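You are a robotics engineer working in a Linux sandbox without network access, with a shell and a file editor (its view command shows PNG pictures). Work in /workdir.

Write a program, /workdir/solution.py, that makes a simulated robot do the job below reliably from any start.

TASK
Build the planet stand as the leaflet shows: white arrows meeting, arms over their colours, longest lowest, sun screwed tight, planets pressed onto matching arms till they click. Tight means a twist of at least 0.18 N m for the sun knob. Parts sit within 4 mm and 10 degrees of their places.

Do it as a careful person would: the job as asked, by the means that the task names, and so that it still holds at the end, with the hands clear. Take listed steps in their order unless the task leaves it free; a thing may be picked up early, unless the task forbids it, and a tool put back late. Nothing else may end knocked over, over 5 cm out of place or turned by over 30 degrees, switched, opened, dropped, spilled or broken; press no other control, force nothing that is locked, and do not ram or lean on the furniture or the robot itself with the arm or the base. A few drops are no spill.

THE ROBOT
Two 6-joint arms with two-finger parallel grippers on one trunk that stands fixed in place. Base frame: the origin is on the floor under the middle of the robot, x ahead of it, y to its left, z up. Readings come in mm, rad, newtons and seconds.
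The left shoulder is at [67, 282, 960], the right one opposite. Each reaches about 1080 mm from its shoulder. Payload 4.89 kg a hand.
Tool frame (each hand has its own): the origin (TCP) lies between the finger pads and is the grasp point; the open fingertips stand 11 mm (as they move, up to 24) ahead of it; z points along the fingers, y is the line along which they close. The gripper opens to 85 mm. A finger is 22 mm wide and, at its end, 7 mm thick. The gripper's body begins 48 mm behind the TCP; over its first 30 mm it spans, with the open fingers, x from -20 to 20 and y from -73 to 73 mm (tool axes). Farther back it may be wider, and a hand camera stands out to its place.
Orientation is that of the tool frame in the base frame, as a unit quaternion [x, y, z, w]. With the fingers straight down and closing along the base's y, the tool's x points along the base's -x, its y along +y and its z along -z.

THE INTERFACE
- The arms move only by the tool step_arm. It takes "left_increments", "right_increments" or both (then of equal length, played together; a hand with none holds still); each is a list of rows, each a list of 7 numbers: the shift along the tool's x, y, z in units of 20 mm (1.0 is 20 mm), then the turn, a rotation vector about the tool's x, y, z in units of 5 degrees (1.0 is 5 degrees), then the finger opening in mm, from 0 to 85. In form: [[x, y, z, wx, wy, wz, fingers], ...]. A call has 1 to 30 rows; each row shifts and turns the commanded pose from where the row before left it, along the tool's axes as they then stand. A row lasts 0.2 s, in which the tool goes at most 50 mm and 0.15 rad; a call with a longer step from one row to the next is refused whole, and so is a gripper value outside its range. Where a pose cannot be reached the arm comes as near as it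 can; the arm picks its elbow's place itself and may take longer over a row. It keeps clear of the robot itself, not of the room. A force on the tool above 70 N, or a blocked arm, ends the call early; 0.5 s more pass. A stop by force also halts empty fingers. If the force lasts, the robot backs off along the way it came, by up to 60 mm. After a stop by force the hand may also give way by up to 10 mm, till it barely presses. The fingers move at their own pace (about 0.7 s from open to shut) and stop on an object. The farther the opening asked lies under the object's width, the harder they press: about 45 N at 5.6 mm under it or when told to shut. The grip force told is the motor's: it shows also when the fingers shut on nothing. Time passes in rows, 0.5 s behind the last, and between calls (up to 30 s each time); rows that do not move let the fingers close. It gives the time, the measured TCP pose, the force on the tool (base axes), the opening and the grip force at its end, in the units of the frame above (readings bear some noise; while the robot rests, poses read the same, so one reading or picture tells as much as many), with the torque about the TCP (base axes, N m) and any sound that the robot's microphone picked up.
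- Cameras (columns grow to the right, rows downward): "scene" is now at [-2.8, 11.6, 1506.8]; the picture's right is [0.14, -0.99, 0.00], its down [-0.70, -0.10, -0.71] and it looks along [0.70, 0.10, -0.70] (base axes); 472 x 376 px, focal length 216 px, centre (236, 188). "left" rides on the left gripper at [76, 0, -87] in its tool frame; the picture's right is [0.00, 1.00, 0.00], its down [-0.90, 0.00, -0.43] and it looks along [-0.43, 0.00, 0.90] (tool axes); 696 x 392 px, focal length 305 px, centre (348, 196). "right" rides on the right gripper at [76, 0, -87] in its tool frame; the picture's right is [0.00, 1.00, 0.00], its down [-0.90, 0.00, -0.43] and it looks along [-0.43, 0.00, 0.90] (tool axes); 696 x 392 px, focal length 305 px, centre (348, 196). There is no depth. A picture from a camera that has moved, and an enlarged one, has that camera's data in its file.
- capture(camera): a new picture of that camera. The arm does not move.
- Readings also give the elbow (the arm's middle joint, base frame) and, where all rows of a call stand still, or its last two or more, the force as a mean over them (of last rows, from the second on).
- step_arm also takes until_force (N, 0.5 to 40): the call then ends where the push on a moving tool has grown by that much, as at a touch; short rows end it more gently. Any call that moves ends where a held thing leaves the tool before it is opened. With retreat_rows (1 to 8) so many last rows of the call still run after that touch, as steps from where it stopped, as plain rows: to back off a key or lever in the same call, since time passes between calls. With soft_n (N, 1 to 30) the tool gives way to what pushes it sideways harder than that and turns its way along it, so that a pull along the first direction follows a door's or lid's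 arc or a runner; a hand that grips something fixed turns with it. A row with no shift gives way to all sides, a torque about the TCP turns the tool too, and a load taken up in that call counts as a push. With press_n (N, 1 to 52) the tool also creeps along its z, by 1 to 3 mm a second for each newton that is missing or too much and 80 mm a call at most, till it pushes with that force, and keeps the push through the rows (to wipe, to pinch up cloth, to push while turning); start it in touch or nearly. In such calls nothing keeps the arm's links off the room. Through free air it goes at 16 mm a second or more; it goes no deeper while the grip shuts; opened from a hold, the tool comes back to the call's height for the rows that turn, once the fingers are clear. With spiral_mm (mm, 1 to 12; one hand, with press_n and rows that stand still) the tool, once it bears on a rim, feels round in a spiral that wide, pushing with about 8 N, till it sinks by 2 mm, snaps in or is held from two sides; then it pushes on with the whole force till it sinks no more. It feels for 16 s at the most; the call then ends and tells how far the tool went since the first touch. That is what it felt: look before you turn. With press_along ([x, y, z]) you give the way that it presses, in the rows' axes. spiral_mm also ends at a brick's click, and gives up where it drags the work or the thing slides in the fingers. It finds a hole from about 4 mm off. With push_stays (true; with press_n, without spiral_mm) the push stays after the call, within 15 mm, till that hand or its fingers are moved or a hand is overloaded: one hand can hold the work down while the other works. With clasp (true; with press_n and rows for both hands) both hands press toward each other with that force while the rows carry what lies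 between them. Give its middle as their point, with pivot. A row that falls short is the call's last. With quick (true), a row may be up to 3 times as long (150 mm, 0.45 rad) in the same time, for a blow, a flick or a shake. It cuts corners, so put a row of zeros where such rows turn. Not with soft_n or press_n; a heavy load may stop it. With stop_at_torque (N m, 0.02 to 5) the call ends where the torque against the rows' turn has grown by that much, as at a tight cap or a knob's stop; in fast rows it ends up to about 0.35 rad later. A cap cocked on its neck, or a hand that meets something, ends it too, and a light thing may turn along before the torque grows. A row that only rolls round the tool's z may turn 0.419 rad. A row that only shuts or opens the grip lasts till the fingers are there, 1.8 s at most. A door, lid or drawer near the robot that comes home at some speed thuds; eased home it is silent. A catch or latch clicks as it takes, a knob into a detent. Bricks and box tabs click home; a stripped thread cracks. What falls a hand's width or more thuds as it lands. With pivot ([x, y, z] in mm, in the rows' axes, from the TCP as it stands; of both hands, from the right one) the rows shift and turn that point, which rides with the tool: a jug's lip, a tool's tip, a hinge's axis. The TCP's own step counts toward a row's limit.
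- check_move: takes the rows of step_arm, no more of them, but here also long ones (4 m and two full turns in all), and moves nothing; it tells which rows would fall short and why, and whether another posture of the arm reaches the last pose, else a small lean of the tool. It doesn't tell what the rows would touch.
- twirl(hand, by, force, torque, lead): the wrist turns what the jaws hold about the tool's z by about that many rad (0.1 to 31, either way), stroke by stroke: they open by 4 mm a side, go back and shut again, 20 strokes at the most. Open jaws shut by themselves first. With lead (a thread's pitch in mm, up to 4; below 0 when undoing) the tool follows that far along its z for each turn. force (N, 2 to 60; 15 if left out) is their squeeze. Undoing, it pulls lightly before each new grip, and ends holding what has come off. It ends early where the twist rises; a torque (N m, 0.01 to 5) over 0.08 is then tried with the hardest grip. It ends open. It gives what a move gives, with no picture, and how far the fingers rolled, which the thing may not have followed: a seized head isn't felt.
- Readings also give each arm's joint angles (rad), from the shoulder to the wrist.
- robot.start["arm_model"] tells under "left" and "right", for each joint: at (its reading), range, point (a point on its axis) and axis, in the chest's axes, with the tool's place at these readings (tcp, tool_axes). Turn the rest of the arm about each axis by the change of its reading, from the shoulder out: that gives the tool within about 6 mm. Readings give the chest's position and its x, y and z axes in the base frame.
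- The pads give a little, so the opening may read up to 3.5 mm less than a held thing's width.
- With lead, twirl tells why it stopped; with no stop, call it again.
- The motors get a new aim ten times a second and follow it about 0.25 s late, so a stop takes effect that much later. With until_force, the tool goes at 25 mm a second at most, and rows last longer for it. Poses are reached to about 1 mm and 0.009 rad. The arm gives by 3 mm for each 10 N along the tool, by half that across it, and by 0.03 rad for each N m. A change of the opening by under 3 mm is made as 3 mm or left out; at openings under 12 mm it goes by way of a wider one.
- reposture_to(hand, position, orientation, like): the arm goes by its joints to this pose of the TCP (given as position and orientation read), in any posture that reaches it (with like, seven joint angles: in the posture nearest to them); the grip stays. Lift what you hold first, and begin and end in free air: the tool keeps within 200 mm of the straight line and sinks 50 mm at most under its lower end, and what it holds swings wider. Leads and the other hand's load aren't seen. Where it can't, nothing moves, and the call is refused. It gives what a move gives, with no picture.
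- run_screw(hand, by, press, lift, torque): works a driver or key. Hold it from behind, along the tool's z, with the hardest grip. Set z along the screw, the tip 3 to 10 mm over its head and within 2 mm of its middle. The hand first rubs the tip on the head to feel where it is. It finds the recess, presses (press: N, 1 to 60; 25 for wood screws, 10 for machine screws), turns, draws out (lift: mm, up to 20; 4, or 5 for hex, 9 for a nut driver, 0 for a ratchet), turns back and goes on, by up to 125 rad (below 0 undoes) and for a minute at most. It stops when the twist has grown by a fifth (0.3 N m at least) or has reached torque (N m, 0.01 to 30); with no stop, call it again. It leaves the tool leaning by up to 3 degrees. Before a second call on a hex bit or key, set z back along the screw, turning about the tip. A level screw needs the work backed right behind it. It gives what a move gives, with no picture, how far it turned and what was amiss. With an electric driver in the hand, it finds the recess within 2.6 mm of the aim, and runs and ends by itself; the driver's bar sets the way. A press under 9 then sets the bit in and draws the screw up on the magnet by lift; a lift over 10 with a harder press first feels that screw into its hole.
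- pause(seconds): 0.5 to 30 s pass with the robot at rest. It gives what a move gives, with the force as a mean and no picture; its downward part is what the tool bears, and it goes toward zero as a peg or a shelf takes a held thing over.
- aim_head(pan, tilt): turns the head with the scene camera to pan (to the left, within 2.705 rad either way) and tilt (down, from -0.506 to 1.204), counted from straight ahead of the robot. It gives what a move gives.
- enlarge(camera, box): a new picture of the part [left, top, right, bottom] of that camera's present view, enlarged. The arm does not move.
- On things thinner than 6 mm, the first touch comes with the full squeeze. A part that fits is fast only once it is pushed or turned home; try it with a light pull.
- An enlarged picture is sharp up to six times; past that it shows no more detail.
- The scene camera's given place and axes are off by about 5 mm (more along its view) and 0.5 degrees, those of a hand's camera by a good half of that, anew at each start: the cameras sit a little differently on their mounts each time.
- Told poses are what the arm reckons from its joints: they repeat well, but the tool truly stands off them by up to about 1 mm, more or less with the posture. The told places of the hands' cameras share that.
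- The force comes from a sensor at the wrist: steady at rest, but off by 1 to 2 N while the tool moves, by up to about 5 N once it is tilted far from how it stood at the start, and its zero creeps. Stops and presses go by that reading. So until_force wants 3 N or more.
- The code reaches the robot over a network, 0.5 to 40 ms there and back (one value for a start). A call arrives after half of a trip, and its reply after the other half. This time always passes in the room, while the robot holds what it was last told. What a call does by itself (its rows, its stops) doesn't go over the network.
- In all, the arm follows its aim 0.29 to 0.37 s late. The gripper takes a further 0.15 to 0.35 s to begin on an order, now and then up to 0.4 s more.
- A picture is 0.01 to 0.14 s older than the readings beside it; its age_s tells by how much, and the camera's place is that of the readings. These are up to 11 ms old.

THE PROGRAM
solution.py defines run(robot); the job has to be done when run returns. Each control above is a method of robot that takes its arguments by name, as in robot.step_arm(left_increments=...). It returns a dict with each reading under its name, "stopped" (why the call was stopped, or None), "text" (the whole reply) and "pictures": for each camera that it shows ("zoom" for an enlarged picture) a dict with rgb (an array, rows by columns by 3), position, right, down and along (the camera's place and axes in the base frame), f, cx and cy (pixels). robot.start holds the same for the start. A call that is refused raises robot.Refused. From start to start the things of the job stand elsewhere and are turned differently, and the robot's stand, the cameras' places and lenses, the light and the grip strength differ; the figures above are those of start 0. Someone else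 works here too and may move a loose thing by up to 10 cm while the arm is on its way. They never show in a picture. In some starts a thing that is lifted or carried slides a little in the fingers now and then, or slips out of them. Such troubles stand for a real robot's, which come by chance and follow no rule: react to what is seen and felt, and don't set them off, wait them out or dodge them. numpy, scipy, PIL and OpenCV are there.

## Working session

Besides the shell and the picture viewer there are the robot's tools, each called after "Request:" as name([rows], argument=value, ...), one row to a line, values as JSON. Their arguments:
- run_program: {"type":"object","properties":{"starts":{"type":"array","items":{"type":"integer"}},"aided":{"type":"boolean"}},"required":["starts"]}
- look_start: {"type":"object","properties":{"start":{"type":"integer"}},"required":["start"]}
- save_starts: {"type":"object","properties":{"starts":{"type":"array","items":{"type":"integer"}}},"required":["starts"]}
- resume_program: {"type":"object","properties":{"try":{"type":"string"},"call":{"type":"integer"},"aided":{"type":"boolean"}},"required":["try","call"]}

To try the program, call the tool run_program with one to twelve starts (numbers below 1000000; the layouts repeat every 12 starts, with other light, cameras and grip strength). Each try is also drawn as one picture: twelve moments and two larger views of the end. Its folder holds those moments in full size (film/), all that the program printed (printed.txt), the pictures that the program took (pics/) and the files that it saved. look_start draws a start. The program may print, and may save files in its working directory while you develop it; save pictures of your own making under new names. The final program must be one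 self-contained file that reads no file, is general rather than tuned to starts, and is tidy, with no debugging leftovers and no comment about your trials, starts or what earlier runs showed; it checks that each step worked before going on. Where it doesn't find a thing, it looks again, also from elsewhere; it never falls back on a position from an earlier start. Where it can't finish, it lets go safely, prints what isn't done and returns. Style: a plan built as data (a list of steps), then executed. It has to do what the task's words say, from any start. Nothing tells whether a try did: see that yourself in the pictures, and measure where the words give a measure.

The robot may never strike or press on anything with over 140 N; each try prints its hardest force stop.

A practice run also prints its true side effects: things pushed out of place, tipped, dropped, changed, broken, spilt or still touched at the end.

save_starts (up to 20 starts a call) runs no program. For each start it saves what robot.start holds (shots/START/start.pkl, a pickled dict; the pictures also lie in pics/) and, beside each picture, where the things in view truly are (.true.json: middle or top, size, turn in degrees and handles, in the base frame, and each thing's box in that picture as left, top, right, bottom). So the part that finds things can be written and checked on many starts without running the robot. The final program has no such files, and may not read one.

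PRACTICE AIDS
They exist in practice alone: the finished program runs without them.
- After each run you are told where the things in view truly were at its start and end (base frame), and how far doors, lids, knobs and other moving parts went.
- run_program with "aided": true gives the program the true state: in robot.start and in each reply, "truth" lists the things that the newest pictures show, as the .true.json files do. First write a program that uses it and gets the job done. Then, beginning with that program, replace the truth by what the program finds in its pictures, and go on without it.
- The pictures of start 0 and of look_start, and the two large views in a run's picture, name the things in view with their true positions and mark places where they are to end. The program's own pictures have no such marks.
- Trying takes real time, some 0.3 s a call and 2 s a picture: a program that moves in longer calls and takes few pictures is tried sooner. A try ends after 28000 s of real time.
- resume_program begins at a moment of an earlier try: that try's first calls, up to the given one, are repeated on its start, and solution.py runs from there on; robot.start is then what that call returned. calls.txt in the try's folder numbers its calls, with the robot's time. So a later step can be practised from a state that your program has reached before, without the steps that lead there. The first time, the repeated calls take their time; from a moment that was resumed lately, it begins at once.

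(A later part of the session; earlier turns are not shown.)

```bash
cd /workdir && wc -l src/*.py dev/*.py && cat src/a_geometry.py src/b_shapes.py src/c_parts.py
```

```text
   102 src/a_geometry.py
   161 src/b_shapes.py
   118 src/c_parts.py
   146 src/d_fit.py
    77 src/e_spot.py
   234 src/f_arm.py
   197 src/g_bench.py
   302 src/h_plan.py
   332 src/i_work.py
   289 src/j_steps.py
    15 dev/b1.py
    14 dev/build.py
    27 dev/c1.py
    50 dev/cal.py
    19 dev/case.py
    37 dev/dims.py
    25 dev/e1.py
    40 dev/e2.py
    34 dev/e3.py
    64 dev/e4.py
    15 dev/eng.py
    14 dev/errs.py
   125 dev/hooks.py
    12 dev/ld.py
    59 dev/lib0.py
    55 dev/m1.py
     7 dev/m2.py
    38 dev/m3.py
     7 dev/m4.py
    31 dev/m5.py
    28 dev/m6.py
    20 dev/ov.py
    21 dev/p1.py
    10 dev/p2.py
    16 dev/p3.py
    18 dev/pic.py
     5 dev/show.py
    11 dev/showround.py
     9 dev/sub.py
    17 dev/t1.py
    20 dev/t2.py
     6 dev/t3.py
    20 dev/t4.py
  2847 total
"""Builds the planet stand: dial, five arms with spacers, sun knob, five planets.

Lengths are in mm, forces in N, angles in degrees.  A frame is a 4x4 matrix.
"""
from collections.abc import Callable
from contextlib import suppress
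from dataclasses import dataclass, field, replace
from functools import cached_property, lru_cache
from itertools import product

import cv2
import numpy as np
from scipy.ndimage import gaussian_filter1d
from scipy.spatial.transform import Rotation

# --------------------------------------------------------------------------
# Frames
# --------------------------------------------------------------------------

UP = np.array([0.0, 0.0, 1.0])


def frame(place=(0, 0, 0), axes=None):
    result = np.eye(4)
    result[:3, 3] = place
    if axes is not None:
        result[:3, :3] = axes
    return result


def turn(vector):
    """The rotation matrix of a rotation vector in degrees."""
    return Rotation.from_rotvec(np.radians(vector)).as_matrix()


def turn_between(first, second):
    """The rotation vector in degrees that takes one set of axes to another."""
    return np.degrees(Rotation.from_matrix(second[:3, :3] @ first[:3, :3].T).as_rotvec())


def inverse(pose):
    return frame(-pose[:3, :3].T @ pose[:3, 3], pose[:3, :3].T)


def carry(pose, points):
    return np.asarray(points, float) @ pose[:3, :3].T + pose[:3, 3]


def shifted(pose, shift):
    return frame(pose[:3, 3] + shift, pose[:3, :3])


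def raised(pose, height):
    return shifted(pose, height * UP)


def turned(pose, vector, pivot=None):
    """The pose turned about a pivot (its own origin if none is given)."""
    pivot = pose[:3, 3] if pivot is None else pivot
    rotation = turn(vector)
    return frame(pivot + rotation @ (pose[:3, 3] - pivot), rotation @ pose[:3, :3])


def unit(vectors):
    return vectors / np.maximum(np.linalg.norm(vectors, axis=-1, keepdims=True), 1e-9)


def heading(degrees):
    radians = np.radians(np.asarray(degrees, float))
    return np.stack([np.cos(radians), np.sin(radians), np.zeros_like(radians)], -1)


def bearing(vector):
    return float(np.degrees(np.arctan2(vector[1], vector[0])))


def wrapped(degrees):
    return (degrees + 180) % 360 - 180


def swing(first, second):
    """The shortest rotation vector that takes one direction to another."""
    axis = np.cross(first, second)
    return unit(axis) * np.degrees(np.arctan2(np.linalg.norm(axis), np.dot(first, second)))


def tilt_of(pose):
    return float(np.degrees(np.arccos(np.clip(pose[2, 2], -1, 1))))


def level(place, yaw=0.0):
    return frame(place, turn(yaw * UP))


def span(low, high, step):
    return np.arange(low, high + step / 2, step, dtype=float)


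def grid(xs, ys, height):
    return np.stack(np.meshgrid(xs, ys, [height]), -1).reshape(-1, 3)


# --------------------------------------------------------------------------
# Shapes
# --------------------------------------------------------------------------

def line_samples(start, end, spacing):
    """Points along a straight edge, each with the edge's direction: rows of six."""
    count = int(np.clip(round(np.linalg.norm(end - start) / spacing), 1, 120))
    points = start + np.outer((np.arange(count) + 0.5) / count, end - start)
    return np.hstack([points, np.tile(unit(end - start), (count, 1))])


def circle_samples(centre, radius, spacing, axes=np.eye(3)):
    count = int(np.clip(2 * np.pi * radius / spacing, 12, 96))
    angles = np.arange(count) * 360 / count
    return np.hstack([centre + radius * heading(angles) @ axes.T, heading(angles + 90) @ axes.T])


@dataclass
class Prism:
    """A round, oblong (4 sides) or hexagonal solid along z; outline lists (radius, z) upward."""
    colour: str
    outline: list
    sides: int = 0
    at: tuple = (0.0, 0.0)
    longer: float = 0.0
    hole: "Prism" = None

    def beside(self, points):
        x, y = abs(points[..., 0] - self.at[0]), abs(points[..., 1] - self.at[1])
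        if self.sides == 6:
            across = np.maximum(x, 0.5 * x + 0.866 * y)
        elif self.sides == 4:
            across = np.maximum(x - self.longer, y)
        else:
            across = np.hypot(x, y)
        radii, heights = np.transpose(self.outline)
        return across - np.interp(points[..., 2], heights, radii)

    def distance(self, points):
        z = points[..., 2]
        result = np.maximum(self.beside(points), np.maximum(self.outline[0][1] - z, z - self.outline[-1][1]))
        return result if self.hole is None else np.maximum(result, -self.hole.beside(points))

    def upright_edges(self, radius, z, eye):
        """Where the upright edges, or a round solid's flanks as seen from the eye, pass at height z."""
        if self.sides == 4:
            flat = np.array([[1, 1, 0], [-1, 1, 0], [-1, -1, 0], [1, -1, 0]]) * [radius + self.longer, radius, 0]
        elif self.sides == 6:
            flat = heading(np.arange(30.0, 390, 60)) * radius / 0.866
        else:
            toward = eye[:2] - self.at
            half = np.degrees(np.arccos(min(radius / max(np.linalg.norm(toward), 1e-6), 1.0)))
            flat = heading(bearing(toward) + np.array([-half, half])) * radius
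        return flat + [*self.at, z]

    def edges(self, eye, spacing):
        rings = [self.upright_edges(radius, z, eye) for radius, z in self.outline]
        found = [line_samples(a, b, spacing) for low, high in zip(rings, rings[1:])
                 for a, b in zip(low, high) if np.linalg.norm(b - a) > spacing / 2]
        for ring, (radius, z) in zip(rings, self.outline):
            if self.sides:
                found += [line_samples(a, b, spacing) for a, b in zip(ring, np.roll(ring, 1, 0))]
            else:
                found.append(circle_samples(np.array([*self.at, z]), radius, spacing))
        return np.vstack(found + ([self.hole.edges(eye, spacing)] if self.hole else []))

    @cached_property
    def skin(self):
        """Points that outline the solid from every side."""
        solid = replace(self, hole=None)
        eyes = 1e4 * heading(np.array([0.0] if self.sides else [0.0, 60.0, 120.0]))
        return np.unique(np.vstack([solid.edges(eye, 4.0)[:, :3] for eye in eyes]).round(2), axis=0)


@dataclass
class Ball:
    colour: str
    radius: float

    def distance(self, points):
        return np.linalg.norm(points, axis=-1) - self.radius

    def edges(self, eye, spacing):
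        share = self.radius / np.linalg.norm(eye)
        return circle_samples(eye * share ** 2, self.radius * np.sqrt(1 - share ** 2), spacing / 2,
                              turn(swing(UP, unit(eye))))

    @cached_property
    def skin(self):
        return np.vstack([circle_samples(z * self.radius * UP, self.radius * np.sqrt(1 - z * z), 5.0)[:, :3]
                          for z in np.sin(np.radians(np.arange(-80, 81, 20)))])


@dataclass
class Print:
    """Straight edges of a pattern on a surface, each given by its two ends."""
    ends: np.ndarray
    colour: str = None

    def distance(self, points):
        return np.full(points.shape[:-1], np.inf)

    def edges(self, eye, spacing):
        return np.vstack([line_samples(start, end, spacing) for start, end in np.asarray(self.ends, float)])

    @cached_property
    def skin(self):
        return np.reshape(self.ends, (-1, 3))

    @property
    def inside(self):
        return self.skin.mean(0) + np.vstack([np.zeros(3), self.ends[:, 0] - self.skin.mean(0)]) / 2

    @property
    def outside(self):
        return self.skin.mean(0) + 2 * (self.ends.mean(1) - self.skin.mean(0))


def disc(colour, radius, low, high, chamfer=0.0, **more):
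    outline = [(radius - chamfer, low), (radius, low + chamfer), (radius, high - chamfer), (radius - chamfer, high)]
    return Prism(colour, outline if chamfer else outline[1:3], **more)


def block(colour, xs, ys, zs):
    half_x, half_y = abs(xs[1] - xs[0]) / 2, abs(ys[1] - ys[0]) / 2
    return Prism(colour, [(half_y, min(zs)), (half_y, max(zs))], 4, (np.mean(xs), np.mean(ys)), half_x - half_y)


@dataclass(eq=False)
class Body:
    """Solids that move together."""
    name: str
    solids: list
    pose: np.ndarray = field(default_factory=frame)
    skin: np.ndarray = None

    def __post_init__(self):
        if self.skin is None:
            self.skin = np.vstack([solid.skin for solid in self.solids])

    @property
    def place(self):
        return self.pose[:3, 3]

    def at(self, pose):
        return replace(self, pose=pose)

    def points(self):
        return carry(self.pose, self.skin)

    def distance(self, points):
        local = carry(inverse(self.pose), points)
        return np.min([solid.distance(local) for solid in self.solids], axis=0)


def gap_between(first, second):
    """The least distance between two bodies; below zero where they overlap."""
    gap = second.distance(first.points()).min()
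    return gap if gap > 45 else min(gap, first.distance(second.points()).min())


# --------------------------------------------------------------------------
# The kit.  A ring's origin is the middle of its hole, a knob's the middle of
# its ball, the base's the foot of the post.  z is up when a part is in place;
# x runs along an arm, and the white arrows lie on y.
# --------------------------------------------------------------------------

ARM_LENGTHS = {"blue": 122.0, "orange": 104.0, "red": 88.0, "green": 72.0, "grey": 56.0}
SECTORS = {"blue": 0.0, "red": 120.0, "grey": 180.0, "orange": 240.0, "green": 300.0}
PLANET_RADII = {"grey": 12.0, "green": 14.0, "red": 13.0, "orange": 17.0, "blue": 16.0}
BASE_HEIGHT, TRAY_HEIGHT, DIAL_RADIUS = 24.0, 9.0, 81.5
HEX_HEIGHT, POST_HEIGHT = 113.0, 125.0
BOSS_TOP, PEG_TOP = 16.0, 23.5
THREAD_PITCH = 1.25


@dataclass(eq=False)
class Part(Body):
    """width is what the fingers span; marks pair a colour with points that show it, rough marks do so
    however the part lies; way is how far the part goes down its post or peg."""
    knob: bool = False
    keyed: bool = False
    width: float = 0.0
    marks: list = ()
    rough_marks: list = ()
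    way: float = 0.0

    @property
    def depth(self):
        """How far the underside lies below the origin."""
        return -self.skin[:, 2].min()


def around(radius, z=0.0, count=16):
    return radius * heading(np.arange(count) * 360 / count) + z * UP


def arrow(tip, foot, z):
    corners = np.array([(0, tip, z), (12, foot, z), (-12, foot, z)], float)
    return Print(np.stack([corners, np.roll(corners, 1, 0)], 1), "white")


def hexagonal_hole(low, high):
    return disc("brass", 6.4, low, high, sides=6)


def make_post():
    return Body("post", [
        Prism("brass", [(6, 0), (6, HEX_HEIGHT - 3.4), (4.3, HEX_HEIGHT + 0.4)], sides=6),
        Prism("brass", [(4, HEX_HEIGHT + 0.4), (4, POST_HEIGHT - 1.5), (3, POST_HEIGHT)])])


def make_base():
    marble = Prism("marble", [(100, -BASE_HEIGHT), (100, -8), (96, 0)])
    marks = [("dark", np.vstack([around(72), around(93, count=32), around(97, -18, 32)])),
             ("brass", np.outer(span(20, 110, 10), UP))]
    return Part("base", [marble, arrow(82, 94.3, 0.1)], marks=marks)


def make_dial():
    corners = np.array([[[radius * heading(angle + side) - 4.9 * UP for radius in (23, 61)]
                         for side in (-11.5, 11.5)] for angle in SECTORS.values()])
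    hole, pointer = hexagonal_hole(-8, 5), arrow(DIAL_RADIUS, 65.5, -4.9)
    solids = [disc("brass", 18, -5, 5, hole=hole), disc("navy", DIAL_RADIUS, -8, -5, hole=hole), pointer,
              *(Print(edges, colour) for edges, colour in zip(corners, SECTORS))]
    marks = [("brass", around(14, 3)), ("navy", 45 * heading(span(30, 330, 60)) - 5 * UP), ("white", pointer.inside)]
    marks += [(colour, np.outer(span(30, 54, 8), heading(angle)) - 5 * UP) for colour, angle in SECTORS.items()]
    return Part("dial", solids, keyed=True, width=36, marks=marks)


def make_arm(colour):
    length = ARM_LENGTHS[colour]
    solids = [disc("brass", 14, -5, 5, 0.6, hole=hexagonal_hole(-5, 5)),
              block(colour, (12, length + 7), (-6, 6), (-5, 3)),
              disc("brass", 5.75, 3, BOSS_TOP, at=(length, 0)),
              Prism("brass", [(2.4, BOSS_TOP), (2.4, PEG_TOP - 1.3), (1.4, PEG_TOP)], at=(length, 0))]
    marks = [("brass", around(11, 3)), (colour, grid(span(22, length - 14, 5), (-3, 3), 0))]
    return Part(f"{colour} arm", solids, keyed=True, width=28, marks=marks)


def make_spacer():
    hole = Prism("brass", [(8.35, -5), (7.35, -4), (7.35, 4), (8.35, 5)])
    marks = [("brass", np.vstack([around(10, 4), around(10.5, -1)])), ("not brass", around(20))]
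    rough_marks = [("brass", np.vstack([around(4, 1), around(7, 4), around(4, 7)])), ("not brass", around(22))]
    return Part("spacer", [disc("brass", 12.5, -5, 5, 0.6, hole=hole)], width=25, marks=marks, rough_marks=rough_marks)


def make_knob(name, colour, radius, collar, start, end, bore):
    """A ball with a collar that reaches from start to end below its middle."""
    ball = Ball(colour, radius)
    hole = Prism("brass", [(bore + 1.4, -end), (bore, 1.5 - end), (bore, -start)])
    marks = [(colour, 0.85 * ball.skin[::2]), (f"not {colour}", around(1.7 * radius))]
    return Part(name, [ball, disc("brass", collar, -end, -start, hole=hole)], knob=True, width=2 * radius, marks=marks)


def make_planet(colour):
    radius = PLANET_RADII[colour]
    return make_knob(f"{colour} planet", colour, radius, 7.4, radius - 1, radius + 7.2, 2.9)


def make_sun():
    return make_knob("sun", "brass", 20.0, 14.0, 16.5, 30.0, 4.0)


def make_tray():
    return Body("tray", [block("wood", (-420, 420), (-160, 160), (-TRAY_HEIGHT, 0))])


def make_pins():
    return Body("pins", [disc("brass", 2.8, 0, 8, at=(385, y)) for y in span(-124, 124, 62)])


def make_leaflet():
    across = span(-200, 200, 20)
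    marks = [("white", grid(12, across, 45)), ("white", grid(2, across, 8)), ("wood", grid(-12, across, 0)),
             ("wood", grid(span(0, 40, 10), (-228, 228), 0)), ("white", grid((4, 8), (-205, 205), 20))]
    return Part("leaflet", [block("paper", (0, 130), (-222, 222), (0, 320))], keyed=True, marks=marks)
```

```bash
cd /workdir && cat src/d_fit.py src/e_spot.py
```

```text
# --------------------------------------------------------------------------
# Pictures, and fitting a body's edges to them
# --------------------------------------------------------------------------

class View:
    """A picture, the frame of its camera (x right, y down, z along the view) and what blocks its view."""

    def __init__(self, picture, correction=np.eye(4), blockers=()):
        self.blockers = list(blockers)
        axes = np.array([picture["right"], picture["down"], picture["along"]], float).T
        self.told = frame(picture["position"], Rotation.from_matrix(axes).as_matrix())
        self.pose = self.told @ correction
        self.focal = picture["f"]
        self.centre = np.array([picture["cx"], picture["cy"]]) - 0.5
        self.rgb = np.asarray(picture["rgb"], np.float32)
        self.size = np.array(self.rgb.shape[1::-1])
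        logs = np.log(cv2.GaussianBlur(self.rgb, (0, 0), 0.8) + 25)
        self.tones = logs @ np.array([[0.33, 1.5, 0], [0.33, -1.5, 1.2], [0.33, 0, -1.2]], np.float32)

    @property
    def eye(self):
        return self.pose[:3, 3]

    def project(self, points):
        local = carry(inverse(self.pose), points)
        return self.centre + self.focal * local[..., :2] / np.maximum(local[..., 2:], 1e-3)

    def shows(self, pixels, margin=0):
        return np.all((pixels >= margin) & (pixels <= self.size - 1 - margin), axis=-1)

    def on_plane(self, pixels, height):
        """The points at this height that the pixels show."""
        flat = (np.asarray(pixels, float) - self.centre) / self.focal
        rays = np.concatenate([flat, np.ones_like(flat[..., :1])], -1) @ self.pose[:3, :3].T
        return self.eye + rays * (height - self.eye[2]) / np.minimum(rays[..., 2:], -1e-3)

    def pixels_per_mm(self, place):
        return self.focal / np.linalg.norm(place - self.eye)


def sample(image, pixels):
    flat = pixels.astype(np.float32).reshape(len(pixels), -1, 2)
    values = cv2.remap(image, flat[..., 0], flat[..., 1], cv2.INTER_LINEAR, borderMode=cv2.BORDER_REPLICATE)
    return values.reshape(pixels.shape[:-1] + image.shape[2:])


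def hidden(points, eye, bodies):
    """Which points have one of the bodies between them and the eye."""
    rays = points[:, None] + np.geomspace(0.4, 110, 44)[:, None] * unit(eye - points)[:, None]
    return np.any([body.distance(rays).min(1) < -0.05 for body in bodies], axis=0)


def visible_edges(body, view, others):
    """The body's edge points that a view shows, their pixels and the edges' normals there."""
    eye = carry(inverse(body.pose), view.eye)
    spacing = max(0.8, 7 / view.pixels_per_mm(body.place))
    edges = np.vstack([solid.edges(eye, spacing) for solid in body.solids])
    points = carry(body.pose, edges[:, :3])
    pixels = view.project(points)
    along = view.project(points + 0.1 * edges[:, 3:] @ body.pose[:3, :3].T) - pixels
    keep = view.shows(pixels, 4) & (np.linalg.norm(along, axis=1) > 0.02 * view.pixels_per_mm(body.place))
    keep[keep] = ~hidden(points[keep], view.eye, [body, *others, *view.blockers])
    return points[keep], pixels[keep], unit(along[keep])[:, ::-1] * [1, -1]


def nudged(pose, step):
    """The pose shifted by step[:3] and turned by step[3:], both in its own axes."""
    return pose @ frame(step[:3], turn(step[3:]))


def edge_profiles(body, views, others, span):
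    """For each visible edge point: the edge strength across it, and its pixel shift per step of the pose."""
    strengths, slopes = [], []
    offsets = np.arange(-span, span + 1)
    for view in views:
        points, pixels, normals = visible_edges(body, view, others)
        if len(points) == 0:
            continue
        across = pixels[:, None] + offsets[:, None] * normals[:, None]
        tones = sum(sample(view.tones, across + side * normals[:, None, ::-1] * [1, -1]) for side in (-2, 0, 2)) / 3
        strengths.append(np.linalg.norm(gaussian_filter1d(tones, 0.8, axis=1, order=1, mode="nearest"), axis=2))
        local = carry(inverse(body.pose), points)
        moved = [view.project(carry(nudged(body.pose, 0.01 * step), local)) for step in np.eye(6)]
        slopes.append(np.stack([((new - pixels) * normals).sum(1) / 0.01 for new in moved], 1))
    if not strengths:
        return np.zeros((0, len(offsets))), np.zeros((0, 6))
    return np.vstack(strengths), np.vstack(slopes)


def search_step(strengths, slopes, spread, offset, rng):
    """The step of the pose that puts most edge points on edges; offset is the way already gone."""
    span = strengths.shape[1] // 2
    merit = strengths / (strengths + 0.04)
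    merit = merit - 0.7 * gaussian_filter1d(merit, 5, axis=1, mode="nearest")
    rows = np.arange(len(merit))[:, None]
    steps = np.vstack([np.zeros(6), rng.normal(size=(1500, 6)) * spread])
    for blur in (4.0, 3.0, 2.0, 1.5, 1.0, 0.7, 0.5, 0.5):
        smooth = gaussian_filter1d(merit, blur, axis=1, mode="constant")
        columns = np.clip(np.rint(slopes @ steps.T).astype(int) + span, 0, 2 * span)
        scores = smooth[rows, columns].mean(0) * blur ** 0.5 - 0.002 * (((steps + offset) / spread) ** 2).sum(1)
        best = steps[np.argsort(-scores)[:40]]
        information = slopes.T @ slopes / len(slopes) / (0.45 * blur) ** 2 + np.diag(4 / spread ** 2)
        jitter = rng.normal(size=(40, 20, 6)) @ np.linalg.cholesky(np.linalg.inv(information)).T
        steps = np.vstack([best, (best[:, None] + jitter).reshape(-1, 6)])
    return best[0]


def polish_step(strengths, slopes, spread, offset):
    """A least-squares step toward the nearest edges, and the share of edge points that have one."""
    span = strengths.shape[1] // 2
    rows = np.arange(len(strengths))
    peaks = (strengths[:, 1:-1] >= strengths[:, :-2]) & (strengths[:, 1:-1] >= strengths[:, 2:])
    liking = peaks * strengths[:, 1:-1] * np.exp(-0.5 * (np.arange(1 - span, span) / 1.8) ** 2)
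    best = liking.argmax(1) + 1
    before, top, after = (strengths[rows, best + side] for side in (-1, 0, 1))
    misses = best - span + np.clip(0.5 * (before - after) / np.minimum(before - 2 * top + after, -1e-9), -0.5, 0.5)
    trust = (liking.max(1) > 0) * top ** 2 / (top ** 2 + 0.03 ** 2)
    step = np.zeros(6)
    for _ in range(6):
        weights = trust / (1 + (misses - slopes @ step) ** 2) ** 2 / 4
        step = np.linalg.solve(slopes.T * weights @ slopes + np.diag(1 / spread ** 2),
                               slopes.T @ (weights * misses) - offset / spread ** 2)
    return step, float(np.mean((abs(misses - slopes @ step) < 1.5) & (trust > 0.15)))


def fit(body, views, spread, others=()):
    """Moves the body onto the edges in the views; returns it and the share of its edges found.

    spread holds how far off its pose may be: three shifts and three turns, in the body's axes.
    """
    spread = np.maximum(np.array(spread, float), 1e-3)
    rng = np.random.default_rng(0)
    offset, share = np.zeros(6), 0.0
    for search in (1.0, 0.4, None, None, None):
        strengths, slopes = edge_profiles(body, views, others, 60 if search else 6)
        if len(slopes) < 15:
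            return body, 0.0
        if search:
            some = rng.permutation(len(slopes))[:400]
            step = search_step(strengths[some], slopes[some], spread * search, offset * search ** 2, rng)
        else:
            step, share = polish_step(strengths, slopes, spread, offset)
        body, offset = body.at(nudged(body.pose, step)), offset + step
    return body, share


# --------------------------------------------------------------------------
# Spotting parts by their colours
# --------------------------------------------------------------------------

SHADES = {"marble": ("marble", "grey", "navy", "white"),
          "navy": ("marble", "grey", "navy", "white", "blue")}


class Colours:
    """Which pixels of a view show which colour, less those that known things explain."""

    def __init__(self, view, known=()):
        self.view = view
        red, green, blue = np.moveaxis(cv2.GaussianBlur(view.rgb, (0, 0), 0.6) + 6, 2, 0)
        warm, yellow = np.log(red / green), np.log(green / blue)
        neutral = (abs(warm - 0.06) < 0.15) & (yellow < 0.21)
        self.masks = {
            "brass": (yellow - warm > 0.3) & (warm > 0) & (warm < 0.56) & (yellow > 0.45) | (green > 240),
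            "orange": (warm > 0.57) & (warm < 1) & (yellow > 0.68),
            "red": (warm > 0.75) & (yellow < 0.65) | (warm > 0.4) & (yellow < 0.4 * warm),
            "green": (warm < -0.15) & (yellow > 0.1),
            "blue": (yellow < -0.33) & (warm < -0.04) & (blue > 60),
            "grey": neutral & (yellow > -0.15) & (green > 45),
            "marble": neutral & (green < 140),
            "navy": (yellow < 0.1) & (green < 75),
            "white": (warm < 0.2) & (yellow < 0.3) & (green > 125),
            "wood": (warm > 0.2) & (yellow > 0.2)}
        self.masks["dark"] = self.masks["marble"] | self.masks["navy"]
        for body in (*known, *view.blockers):
            self.erase(body)

    def erase(self, body, margin=3.0):
        for solid in body.solids:
            points = carry(body.pose, solid.skin)
            points = points[carry(inverse(self.view.pose), points)[:, 2] > 10]
            if solid.colour not in (None, "wood") and len(points):
                outline = cv2.convexHull(np.clip(self.view.project(points), -9999, 9999).round().astype(np.int32))
                covered = cv2.fillConvexPoly(np.zeros(self.view.rgb.shape[:2], np.uint8), outline, 1)
                width = int(np.clip(2 * margin * self.view.pixels_per_mm(points.mean(0)), 1, 40))
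                cv2.polylines(covered, [outline], True, 1, width)
                for colour in SHADES.get(solid.colour, [solid.colour] if solid.colour in self.masks else self.masks):
                    self.masks[colour] &= covered == 0

    def share(self, colour, points):
        """The share of the points (along the last axis) that show the colour."""
        pixels = self.view.project(points)
        columns, rows = np.moveaxis(np.clip(pixels.round(), 0, self.view.size - 1).astype(int), -1, 0)
        shown = self.masks[colour.split()[-1]][rows, columns] & self.view.shows(pixels)
        return (shown != colour.startswith("not ")).mean(-1)

    def likeness(self, marks, places, yaw):
        shares = [self.share(colour, places[..., None, :] + points @ turn(yaw * UP).T) for colour, points in marks]
        return np.exp(np.mean(np.log(np.maximum(shares, 0.05)), axis=0))

    def match(self, marks, places, yaws):
        """The level pose at which the marks fit best, or None."""
        colour, points = marks[0]
        places = places[self.share(colour, places[:, None] + points[::len(points) // 8]) > 0.45]
        places = places[self.share(colour, places[:, None] + points) > 0.55]
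        if len(places) == 0:
            return None
        scores = np.array([self.likeness(marks, places, yaw) for yaw in yaws])
        best_yaw, best_place = np.unravel_index(scores.argmax(), scores.shape)
        if scores.max() < 0.7:
            return None
        alike = (scores[best_yaw] > scores.max() - 0.03) & (np.linalg.norm(places - places[best_place], axis=1) < 8)
        return level(places[alike].mean(0), yaws[best_yaw])

    def spot(self, part, places):
        """The part, level, at the best of the places for its origin, or None."""
        for marks in filter(None, (part.marks, part.rough_marks)):
            pose = self.match(marks, places, span(0, 357, 3) if part.keyed else [0.0])
            if pose is not None:
                return part.at(pose)
        return None
```

```bash
cd /workdir && cat src/f_arm.py src/g_bench.py
```

```text
# --------------------------------------------------------------------------
# The robot's arms and hands
# --------------------------------------------------------------------------

DOWN = np.diag([-1.0, 1.0, -1.0])
CAMERA_MOUNT = frame((76.3, 0, -87.1), turn([0, -25.47, 0]) @ turn([0, 0, 90]))
HAND_FOCAL, HAND_PICTURE, SCENE_PICTURE = 304.8, np.array([696, 392]), np.array([472, 376])
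SHUT, WIDE_OPEN = 0.0, 85.0
IDLE_SQUEEZE = 1.5
LINK_RADIUS = 50.0


class Trouble(Exception):
    """A step did not work as it should."""


def leaning(azimuth, lean, roll=0.0):
    """Tool axes with the wrist leaning toward the azimuth; without roll the camera is on top."""
    return turn(azimuth * UP) @ turn([0, lean, 0]) @ turn(roll * UP) @ DOWN


def fingertip(opening):
    """How far the fingertips stand ahead of the TCP."""
    return float(np.interp(opening, (12, 28, 35, 50, 70, 85), (24.1, 23.6, 23.0, 20.9, 16.2, 11.0)))


@lru_cache(maxsize=None)
def make_hand(shut, opened):
    """The room that the fingers take between two openings, and the rest of the hand."""
    tip, inner, outer = fingertip(shut), shut / 2, opened / 2
    wide = max(62, outer + 31)
    fingers = [block("hand", (-half, half), (side * near, side * far), (tip - 40, end))
               for side in (-1, 1) for half, near, far, end in ((11, inner, outer + 7, tip),
                                                                (9, inner + 7, outer + 16, tip - 12))]
    palm = [block("hand", (-20, 20), (side * inner, side * wide), (-46, tip - 42)) for side in (-1, 1)]
    palm += [block("hand", (-20, 20), (-wide, wide), (-95, -45)), disc("hand", 40, -215, -92),
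             block("hand", (-55, -20), (-17, 17), (-112, -69)), block("hand", (65, 100), (-21, 21), (-118, -83)),
             block("hand", (30, 72), (-8, 8), (-132, -112))]
    return Body("fingers", fingers), Body("palm", palm)


def make_finger_marks():
    """The edges of the wide open fingers that the hand's camera sees."""
    ends = np.array([[(11, 44.15, -24), (11, 44.15, 5)], [(11, 49.25, -24), (11, 49.25, 5)],
                     [(11, 44.6, -26.3), (11, 48.6, -26.3)], [(9.5, 44.5, 9.9), (9.5, 48.5, 9.9)],
                     [(-11, 42.7, -20), (-11, 42.7, 4)], [(-6, 42.6, 11), (5, 42.6, 11)]])
    return Body("finger marks", [Print(np.vstack([ends, ends * [1, -1, 1]]))])


class Arm:
    """The postures of one arm, with its elbow up."""

    def __init__(self, model, chest):
        points, sideways = np.array(model["point"]), np.array(model["axis"][1])
        self.shoulder = points[0] + chest
        self.offset = (points[6] - points[0]) @ sideways
        self.upper, self.fore = (np.linalg.norm(np.cross(points[end] - points[start], sideways))
                                 for start, end in ((1, 3), (3, 4)))
        self.wrist, self.flange = abs(np.array(model["axis"][5:]) @ (model["tcp"] - points[5]))

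    def posture(self, pose):
        """The angles (pan, then the wrist's pitch, side and roll) and the wrist's two joints."""
        outer = pose[:3, 3] - self.flange * pose[:3, 2]
        away = outer - self.shoulder
        pan = bearing(away) - np.degrees(np.arcsin(np.clip(self.offset / np.hypot(*away[:2]), -1, 1)))
        ahead = heading(pan)
        local = np.array([ahead, (-ahead[1], ahead[0], 0), UP]) @ pose[:3, :3] @ DOWN
        pitch, side, roll = np.arctan2(local[0, 2], local[2, 2]), -np.arcsin(local[1, 2]), np.arctan2(*local[1, :2])
        inner = outer - self.wrist * (np.cos(pitch) * ahead - np.sin(pitch) * UP)
        return np.array([pan, *np.degrees([pitch, side, roll])]), inner, outer

    def strain(self, pose, leeway=0.0):
        """Zero for an easy pose, growing toward the arm's limits, infinite beyond them."""
        (_, pitch, side, roll), inner, _ = self.posture(pose)
        reach = np.sqrt(max(np.sum((inner - self.shoulder) ** 2) - self.offset ** 2, 0))
        spare = self.upper + self.fore - reach
        if not 18 - 2 * leeway < spare < 600 or abs(roll) > 169 + leeway or abs(side) > 65 or not -80 < pitch < 55:
            return np.inf
        return max(1 - spare / 70, 0) ** 2 + max(abs(roll) - 160, 0) / 30 + (side / 65) ** 4

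    def links(self, pose):
        """Points along the middle of the forearm and the wrist."""
        (pan, *_), inner, outer = self.posture(pose)
        sideways = heading(pan + 90)
        end = inner - self.offset * sideways
        line = end - self.shoulder
        reach = np.linalg.norm(line)
        along = (self.upper ** 2 - self.fore ** 2 + reach ** 2) / (2 * reach)
        elbow = self.shoulder + (along * line + np.sqrt(max(self.upper ** 2 - along ** 2, 0))
                                 * np.cross(line, sideways)) / reach
        return np.vstack([np.linspace(elbow, end, 10), np.linspace(end, inner, 4), np.linspace(inner, outer, 4)])

    def blend(self, start, end, step=30.0):
        """Poses a step apart between two poses, with the wrist's joints turning evenly."""
        first, last = self.posture(start)[0], self.posture(end)[0]
        count = int(max(np.linalg.norm(end[:3, 3] - start[:3, 3]), 4.3 * np.linalg.norm(last - first)) / step) + 1
        return [frame(place, turn(pan * UP) @ turn([0, pitch, 0]) @ turn([side, 0, 0]) @ turn(roll * UP) @ DOWN)
                for place, (pan, pitch, side, roll)
                in zip(np.linspace(start[:3, 3], end[:3, 3], count + 1)[1:], np.linspace(first, last, count + 1)[1:])]


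class Hand:
    """One arm's gripper, camera and force sensor.

    held is the part in it, in the tool's frame, and picked_at where the tool took it;
    zero is what the force sensor reads in free air.
    """

    def __init__(self, robot, side):
        self.robot, self.side = robot, side
        self.arm = Arm(robot.start["arm_model"][side], np.array(robot.start["chest position"]))
        self.reply = robot.start
        self.opening = WIDE_OPEN
        self.correction = np.eye(4)
        self.held = self.picked_at = None
        self.zero = np.zeros(3)
        self.heard = ""

    def reading(self, name):
        return np.array(self.reply[f"{self.side}_{name}"], float)

    @property
    def pose(self):
        return frame(self.reading("position"), Rotation.from_quat(self.reading("orientation")).as_matrix())

    @property
    def width(self):
        return self.reply[f"{self.side}_width"]

    @property
    def squeeze(self):
        return self.reply[f"{self.side}_grasp_force"]

    @property
    def load(self):
        """The held part where it is now."""
        return self.held.at(self.pose @ self.held.pose)

    def bodies(self):
        """What the hand's own camera sees of the hand."""
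        fingers, palm = make_hand(round(self.width), round(self.width))
        return [fingers.at(self.pose), replace(palm, solids=palm.solids[:3], pose=self.pose)]

    def send(self, rows, **options):
        """Plays the rows; tells why they were stopped, if they were."""
        for first in range(0, len(rows), 30):
            played = [[*map(float, row), float(self.opening)] for row in rows[first:first + 30]]
            self.reply = self.robot.step_arm(**{f"{self.side}_increments": played}, **options)
            self.heard += self.reply.get("heard") or ""
            if self.reply["stopped"]:
                break
        return self.reply["stopped"]

    def rest(self, rows=1, **options):
        return self.send([np.zeros(6)] * rows, **options)

    def follow(self, poses, pace=45.0, **options):
        """Goes through the poses, by at most pace mm a row."""
        rows, last = [], self.pose
        for pose in poses:
            shift, rotation = np.array([pose[:3, 3] - last[:3, 3], turn_between(last, pose)]) @ last[:3, :3]
            count = int(max(np.linalg.norm(shift) / pace, np.linalg.norm(rotation) / 8.3)) + 1
            rows += [np.r_[shift @ turn(rotation * done / count) / 20, rotation / 5] / count for done in range(count)]
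            last = pose
        return self.send(rows, **options)

    def move(self, pose, pace=20.0, **options):
        return self.follow([pose], pace, **options)

    def shift(self, shift, pace=20.0, **options):
        return self.move(shifted(self.pose, shift), pace, **options)

    def settle(self, pose, within=0.6):
        """Takes up what is left between the tool and a pose close by."""
        for _ in range(3):
            off = np.linalg.norm(pose[:3, 3] - self.pose[:3, 3])
            if off < within and np.linalg.norm(turn_between(self.pose, pose)) < within:
                return
            self.move(pose)

    def feel(self):
        self.rest(3)
        return self.reading("contact_force")

    def twist(self, axis):
        """The torque reading in N m about an upright axis through a point."""
        moment = np.cross(self.pose[:3, 3] - axis, self.feel()) / 1000
        return (self.reading("ft_torque") + moment)[2]

    def press(self, force, rows=5, **options):
        """Pushes straight down with this force."""
        return self.rest(rows, press_n=float(max(force + self.zero[2], 1)),
                         press_along=[float(share) for share in -self.pose[2, :3]], **options)

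    def grip(self, opening):
        if opening != self.opening:
            self.opening = opening
            self.rest()

    def pinches(self, part):
        return self.squeeze > IDLE_SQUEEZE and part.width - 5.5 < self.width < part.width + 3

    def check_grip(self):
        part = self.held
        if part is not None and not self.pinches(part):
            self.rest(3)
            if not self.pinches(part):
                self.held = None
                raise Trouble(f"the {part.name} is no longer in the fingers")

    def look(self, point=None, size=None):
        """The whole picture, or an enlarged one that is size mm high round a point."""
        if point is None:
            return View(self.robot.capture(camera=self.side)["pictures"][self.side], self.correction, self.bodies())
        local = carry(inverse(self.pose @ CAMERA_MOUNT), point)
        depth = max(local[2], 30)
        half = HAND_PICTURE / 2 * np.clip(size * HAND_FOCAL / depth / HAND_PICTURE[1], 1 / 6, 0.98)
        middle = np.clip(HAND_PICTURE / 2 + HAND_FOCAL * local[:2] / depth, half, HAND_PICTURE - half)
        box = [int(round(edge)) for edge in (*(middle - half), *(middle + half))]
        return View(self.robot.enlarge(camera=self.side, box=box)["pictures"]["zoom"], self.correction, self.bodies())

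    def calibrate(self):
        """Finds from the open fingers how the camera sits on its mount."""
        views = [self.look(carry(self.pose, (0, side * 44, -8)), 45) for side in (-1, 1)]
        for view in views:
            view.blockers = []
        tool = views[0].told @ inverse(CAMERA_MOUNT)
        guesses = [make_finger_marks().at(tool @ frame(offset * UP)) for offset in (0, -5, 5, -10, 10)]
        seen, share = max((fit(guess, views, (2.5, 2.5, 2.5, 0.1, 0.1, 0.1)) for guess in guesses),
                          key=lambda found: found[1])
        if share > 0.6:
            self.correction = inverse(CAMERA_MOUNT) @ inverse(seen.pose) @ tool @ CAMERA_MOUNT


# --------------------------------------------------------------------------
# What stands on the table
# --------------------------------------------------------------------------

USUAL_TABLE_HEIGHT = 750.0


def survey_picture(robot, correction):
    """The middle of the scene camera's view, put together from enlarged pictures."""
    size = SCENE_PICTURE // 4
    corners = [[SCENE_PICTURE // 2 + size * (column, row) - (3 * size[0] // 2, size[1]) for column in range(3)]
               for row in range(2)]
    tiles = [[robot.enlarge(camera="scene", box=[int(edge) for edge in (*corner, *(corner + size))])["pictures"]["zoom"]
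              for corner in row] for row in corners]
    return View({**tiles[0][0], "rgb": np.vstack([np.hstack([tile["rgb"] for tile in row]) for row in tiles])},
                correction)


class Bench:
    """The fixed things and the parts.

    Parts are built (in place), loose (lying about) or perched (on their post or peg, but not yet home).
    Phantoms are places where a part seemed to lie, but did not.
    """

    def __init__(self):
        self.base = self.tray = self.table = None
        self.room, self.built, self.loose, self.perched, self.phantoms = [], [], [], [], []

    @property
    def post(self):
        return POST.at(self.base.pose)

    @property
    def floor(self):
        """The height of the tray's top."""
        return self.tray.place[2]

    def supports(self):
        return [self.table, self.tray, self.base]

    def stand(self):
        """The post and all that is on it."""
        return [self.post, *self.built, *self.perched]

    def obstacles(self, without=None):
        bodies = (*self.supports(), PINS.at(self.tray.pose), *self.stand(), *self.room, *self.loose)
        return [body for body in bodies if body is not without]

    def update(self, old, new):
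        self.loose = [part for part in self.loose if part is not old] + ([new] if new is not None else [])

    def move_base(self, base):
        if self.built:
            base = base.at(raised(base.pose, self.base.place[2] - base.place[2]))
        change = base.pose @ inverse(self.base.pose)
        self.base = base
        self.built, self.perched = ([part.at(change @ part.pose) for part in parts]
                                    for parts in (self.built, self.perched))

    def find_fixtures(self, view, base):
        """Places the tray, the table, the leaflet and any wall beside the table, given the base in that view."""
        tray = make_tray().at(level(base.place + (-40, 0, -BASE_HEIGHT), 90))
        self.tray = fit(tray, [view], (10, 10, 0, 0, 0, 2), [base])[0]
        middle, top = self.tray.place, self.floor - TRAY_HEIGHT
        self.table = Body("table", [block("wood", (middle[0] - 290, 1600), (-900, 900), (top - 200, top))])
        colours = Colours(view, [base, POST.at(base.pose)])
        leaflet = colours.spot(make_leaflet(), grid(middle[0] + span(160, 330, 5), middle[1] + span(-250, 250, 8), top))
        self.room = [leaflet] if leaflet is not None else []
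        for side in (-1, 1):
            ys = middle[1] + side * span(450, 800, 5)
            lines = grid(span(750, 1100, 25), ys, top).reshape(len(ys), -1, 3)
            bare = (colours.share("wood", lines) < 0.4) & view.shows(view.project(lines)).all(1)
            if bare.sum() > 12:
                edge = ys[np.convolve(bare, np.ones(5), "valid").argmax()]
                self.room.append(Body("wall", [block("wood", (-200, 1600), (edge, edge + side * 1800), (0, 2000))],
                                      skin=np.array([[0, edge, 0.0]])))

    def ground(self, places):
        """The height of the table, the tray, the base or the dial on it at these places."""
        places = places * (1, 1, 0) + (self.floor - 1) * UP
        on_tray, on_base = self.tray.distance(places) < 0, self.base.distance(places + 12 * UP) < 0
        on_dial = (np.linalg.norm((places - self.base.place)[:, :2], axis=1) < DIAL_RADIUS) & bool(self.built)
        return self.floor + np.select([on_dial, on_base, on_tray], [BASE_HEIGHT + 3, BASE_HEIGHT, 0], -TRAY_HEIGHT)

    def levels(self, part):
        """The heights of what a roughly placed part may lie on."""
        return np.unique(self.ground(np.vstack([part.points(), part.place + around(part.width / 2 + 6)])))

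    def lying_places(self, part, middle, reach):
        """Where the part's origin would be if it lay round there."""
        places = grid(middle[0] + span(-reach[0], reach[0], 2.5), middle[1] + span(-reach[1], reach[1], 2.5), 0.0)
        return places + np.outer(self.ground(places) + (part.width / 2 if part.knob else part.depth), UP)

    def colours(self, view):
        return Colours(view, [self.base, *self.stand(), *self.room])

    def spot_parts(self, view, parts, known=()):
        """Those of the parts that the view shows lying about, roughly placed."""
        colours, found = self.colours(view), []
        for part in known:
            colours.erase(part)
        for part in largest_first(parts):
            places = self.lying_places(part, self.tray.place + (70, 0, 0), (300, 590))
            for phantom in self.phantoms:
                if phantom.name == part.name:
                    places = places[np.linalg.norm(places - phantom.place, axis=1) > 25]
            part = colours.spot(part, places[view.shows(view.project(places))])
            if part is not None:
                colours.erase(part)
                found.append(part)
        return found

    def look_round(self, view, part):
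        """Corrects the tray and the part's neighbours by a close view; returns the part as spotted, or None."""
        self.tray = fit(self.tray, [view], (2, 2, 0, 0, 0, 0.3), [self.base])[0]
        colours, result = self.colours(view), None
        for other in largest_first(self.loose):
            distance = other.distance(part.place[None])[0]
            seen = colours.spot(other, self.lying_places(other, other.place, (20, 20))) if distance < 130 else None
            if other is part:
                result = seen
            elif seen is not None:
                self.update(other, fit_lying(seen, view, self.levels(seen))[0] if distance < 60 else seen)
            colours.erase(seen or other)
        return result


POST, PINS = make_post(), make_pins()


def largest_first(parts):
    return sorted(parts, key=lambda part: (not part.keyed, -part.width))


def fit_stand(base, views, spread, others=()):
    """Fits the base together with its post."""
    stand, share = fit(Body("stand", base.solids + POST.solids, base.pose), views, spread, others)
    return base.at(stand.pose), share


def arrow_contrast(base, view):
    """How much brighter than the marble round it the view shows the base's arrow."""
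    pointer = base.solids[1]
    inside, outside = (sample(view.tones, view.project(carry(base.pose, points))[None])[0, :, 0]
                       for points in (pointer.inside, pointer.outside))
    return inside.min() - outside.mean()


def spot_base(view, middle, reach):
    """The base where a view shows it within reach of the middle, turned to its arrow; or None."""
    places = grid(middle[0] + span(-reach[0], reach[0], 4), middle[1] + span(-reach[1], reach[1], 4), middle[2])
    base = Colours(view).spot(make_base(), places[view.shows(view.project(places))])
    if base is None:
        return None
    marble = fit(Body("marble", base.solids[:1], base.pose), [view], (9, 9, 9, 0, 0, 0))[0]
    return max((base.at(level(marble.place, yaw)) for yaw in range(360)), key=lambda base: arrow_contrast(base, view))


def collar_evidence(knob, colours):
    """The share of the collar that stands out past the ball and shows brass, less the share that does not."""
    ball, collar = knob.solids
    points = carry(knob.pose, collar.skin * (0.8, 0.8, 1))
    off_centre = np.linalg.norm(np.cross(points - knob.place, unit(points - colours.view.eye)), axis=1)
    past = off_centre > ball.radius + 1
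    return past.mean() * (2 * colours.share("brass", points[past]) - 1) if past.any() else 0.0


def attitudes(part):
    """The axes of a part lying in each way that it may; a spacer on its rim has its top toward the robot."""
    if part.keyed:
        return [turn(bearing(part.pose[:3, 0]) * UP) @ turn(tilt) for tilt in (0 * UP, *12 * around(1, count=4))]
    tilts = 82 * around(1, count=12) if part.knob else [*33 * around(1, count=6), *90 * heading(span(195, 345, 30))]
    return [turn(vector) for vector in (0 * UP, *tilts)]


def fit_lying(part, view, levels, others=()):
    """Fits a roughly placed part, trying each way that it may lie; lying flat has the benefit of the doubt."""
    colours = Colours(view, others)

    def guesses(ways):
        return [part.at(frame(view.on_plane(view.project(part.place), height - (part.skin @ axes[2]).min()), axes))
                for axes in ways for height in levels]

    def merit(found):
        seen, share, doubt = found
        evidence = collar_evidence(seen, colours) if part.knob else 0
        return (share - doubt + evidence / 2) * len(visible_edges(seen, view, others)[0])

    found = [] if part.knob else [(*fit(guess, [view], (3, 3, 0.15, 0.1, 0.1, 2 * part.keyed), others), 0.3)
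                                  for guess in guesses(attitudes(part)[:1])]
    if all(share < 0.85 for _, share, _ in found):
        spread = (3, 3, 4, 4, 4, 2) if part.keyed else (2.5, 2.5, 2.5, 12, 12, 0)
        found += [(*fit(guess, [view], spread, others), 0.4) for guess in guesses(attitudes(part))]
    return max(found, key=merit)[:2]
```

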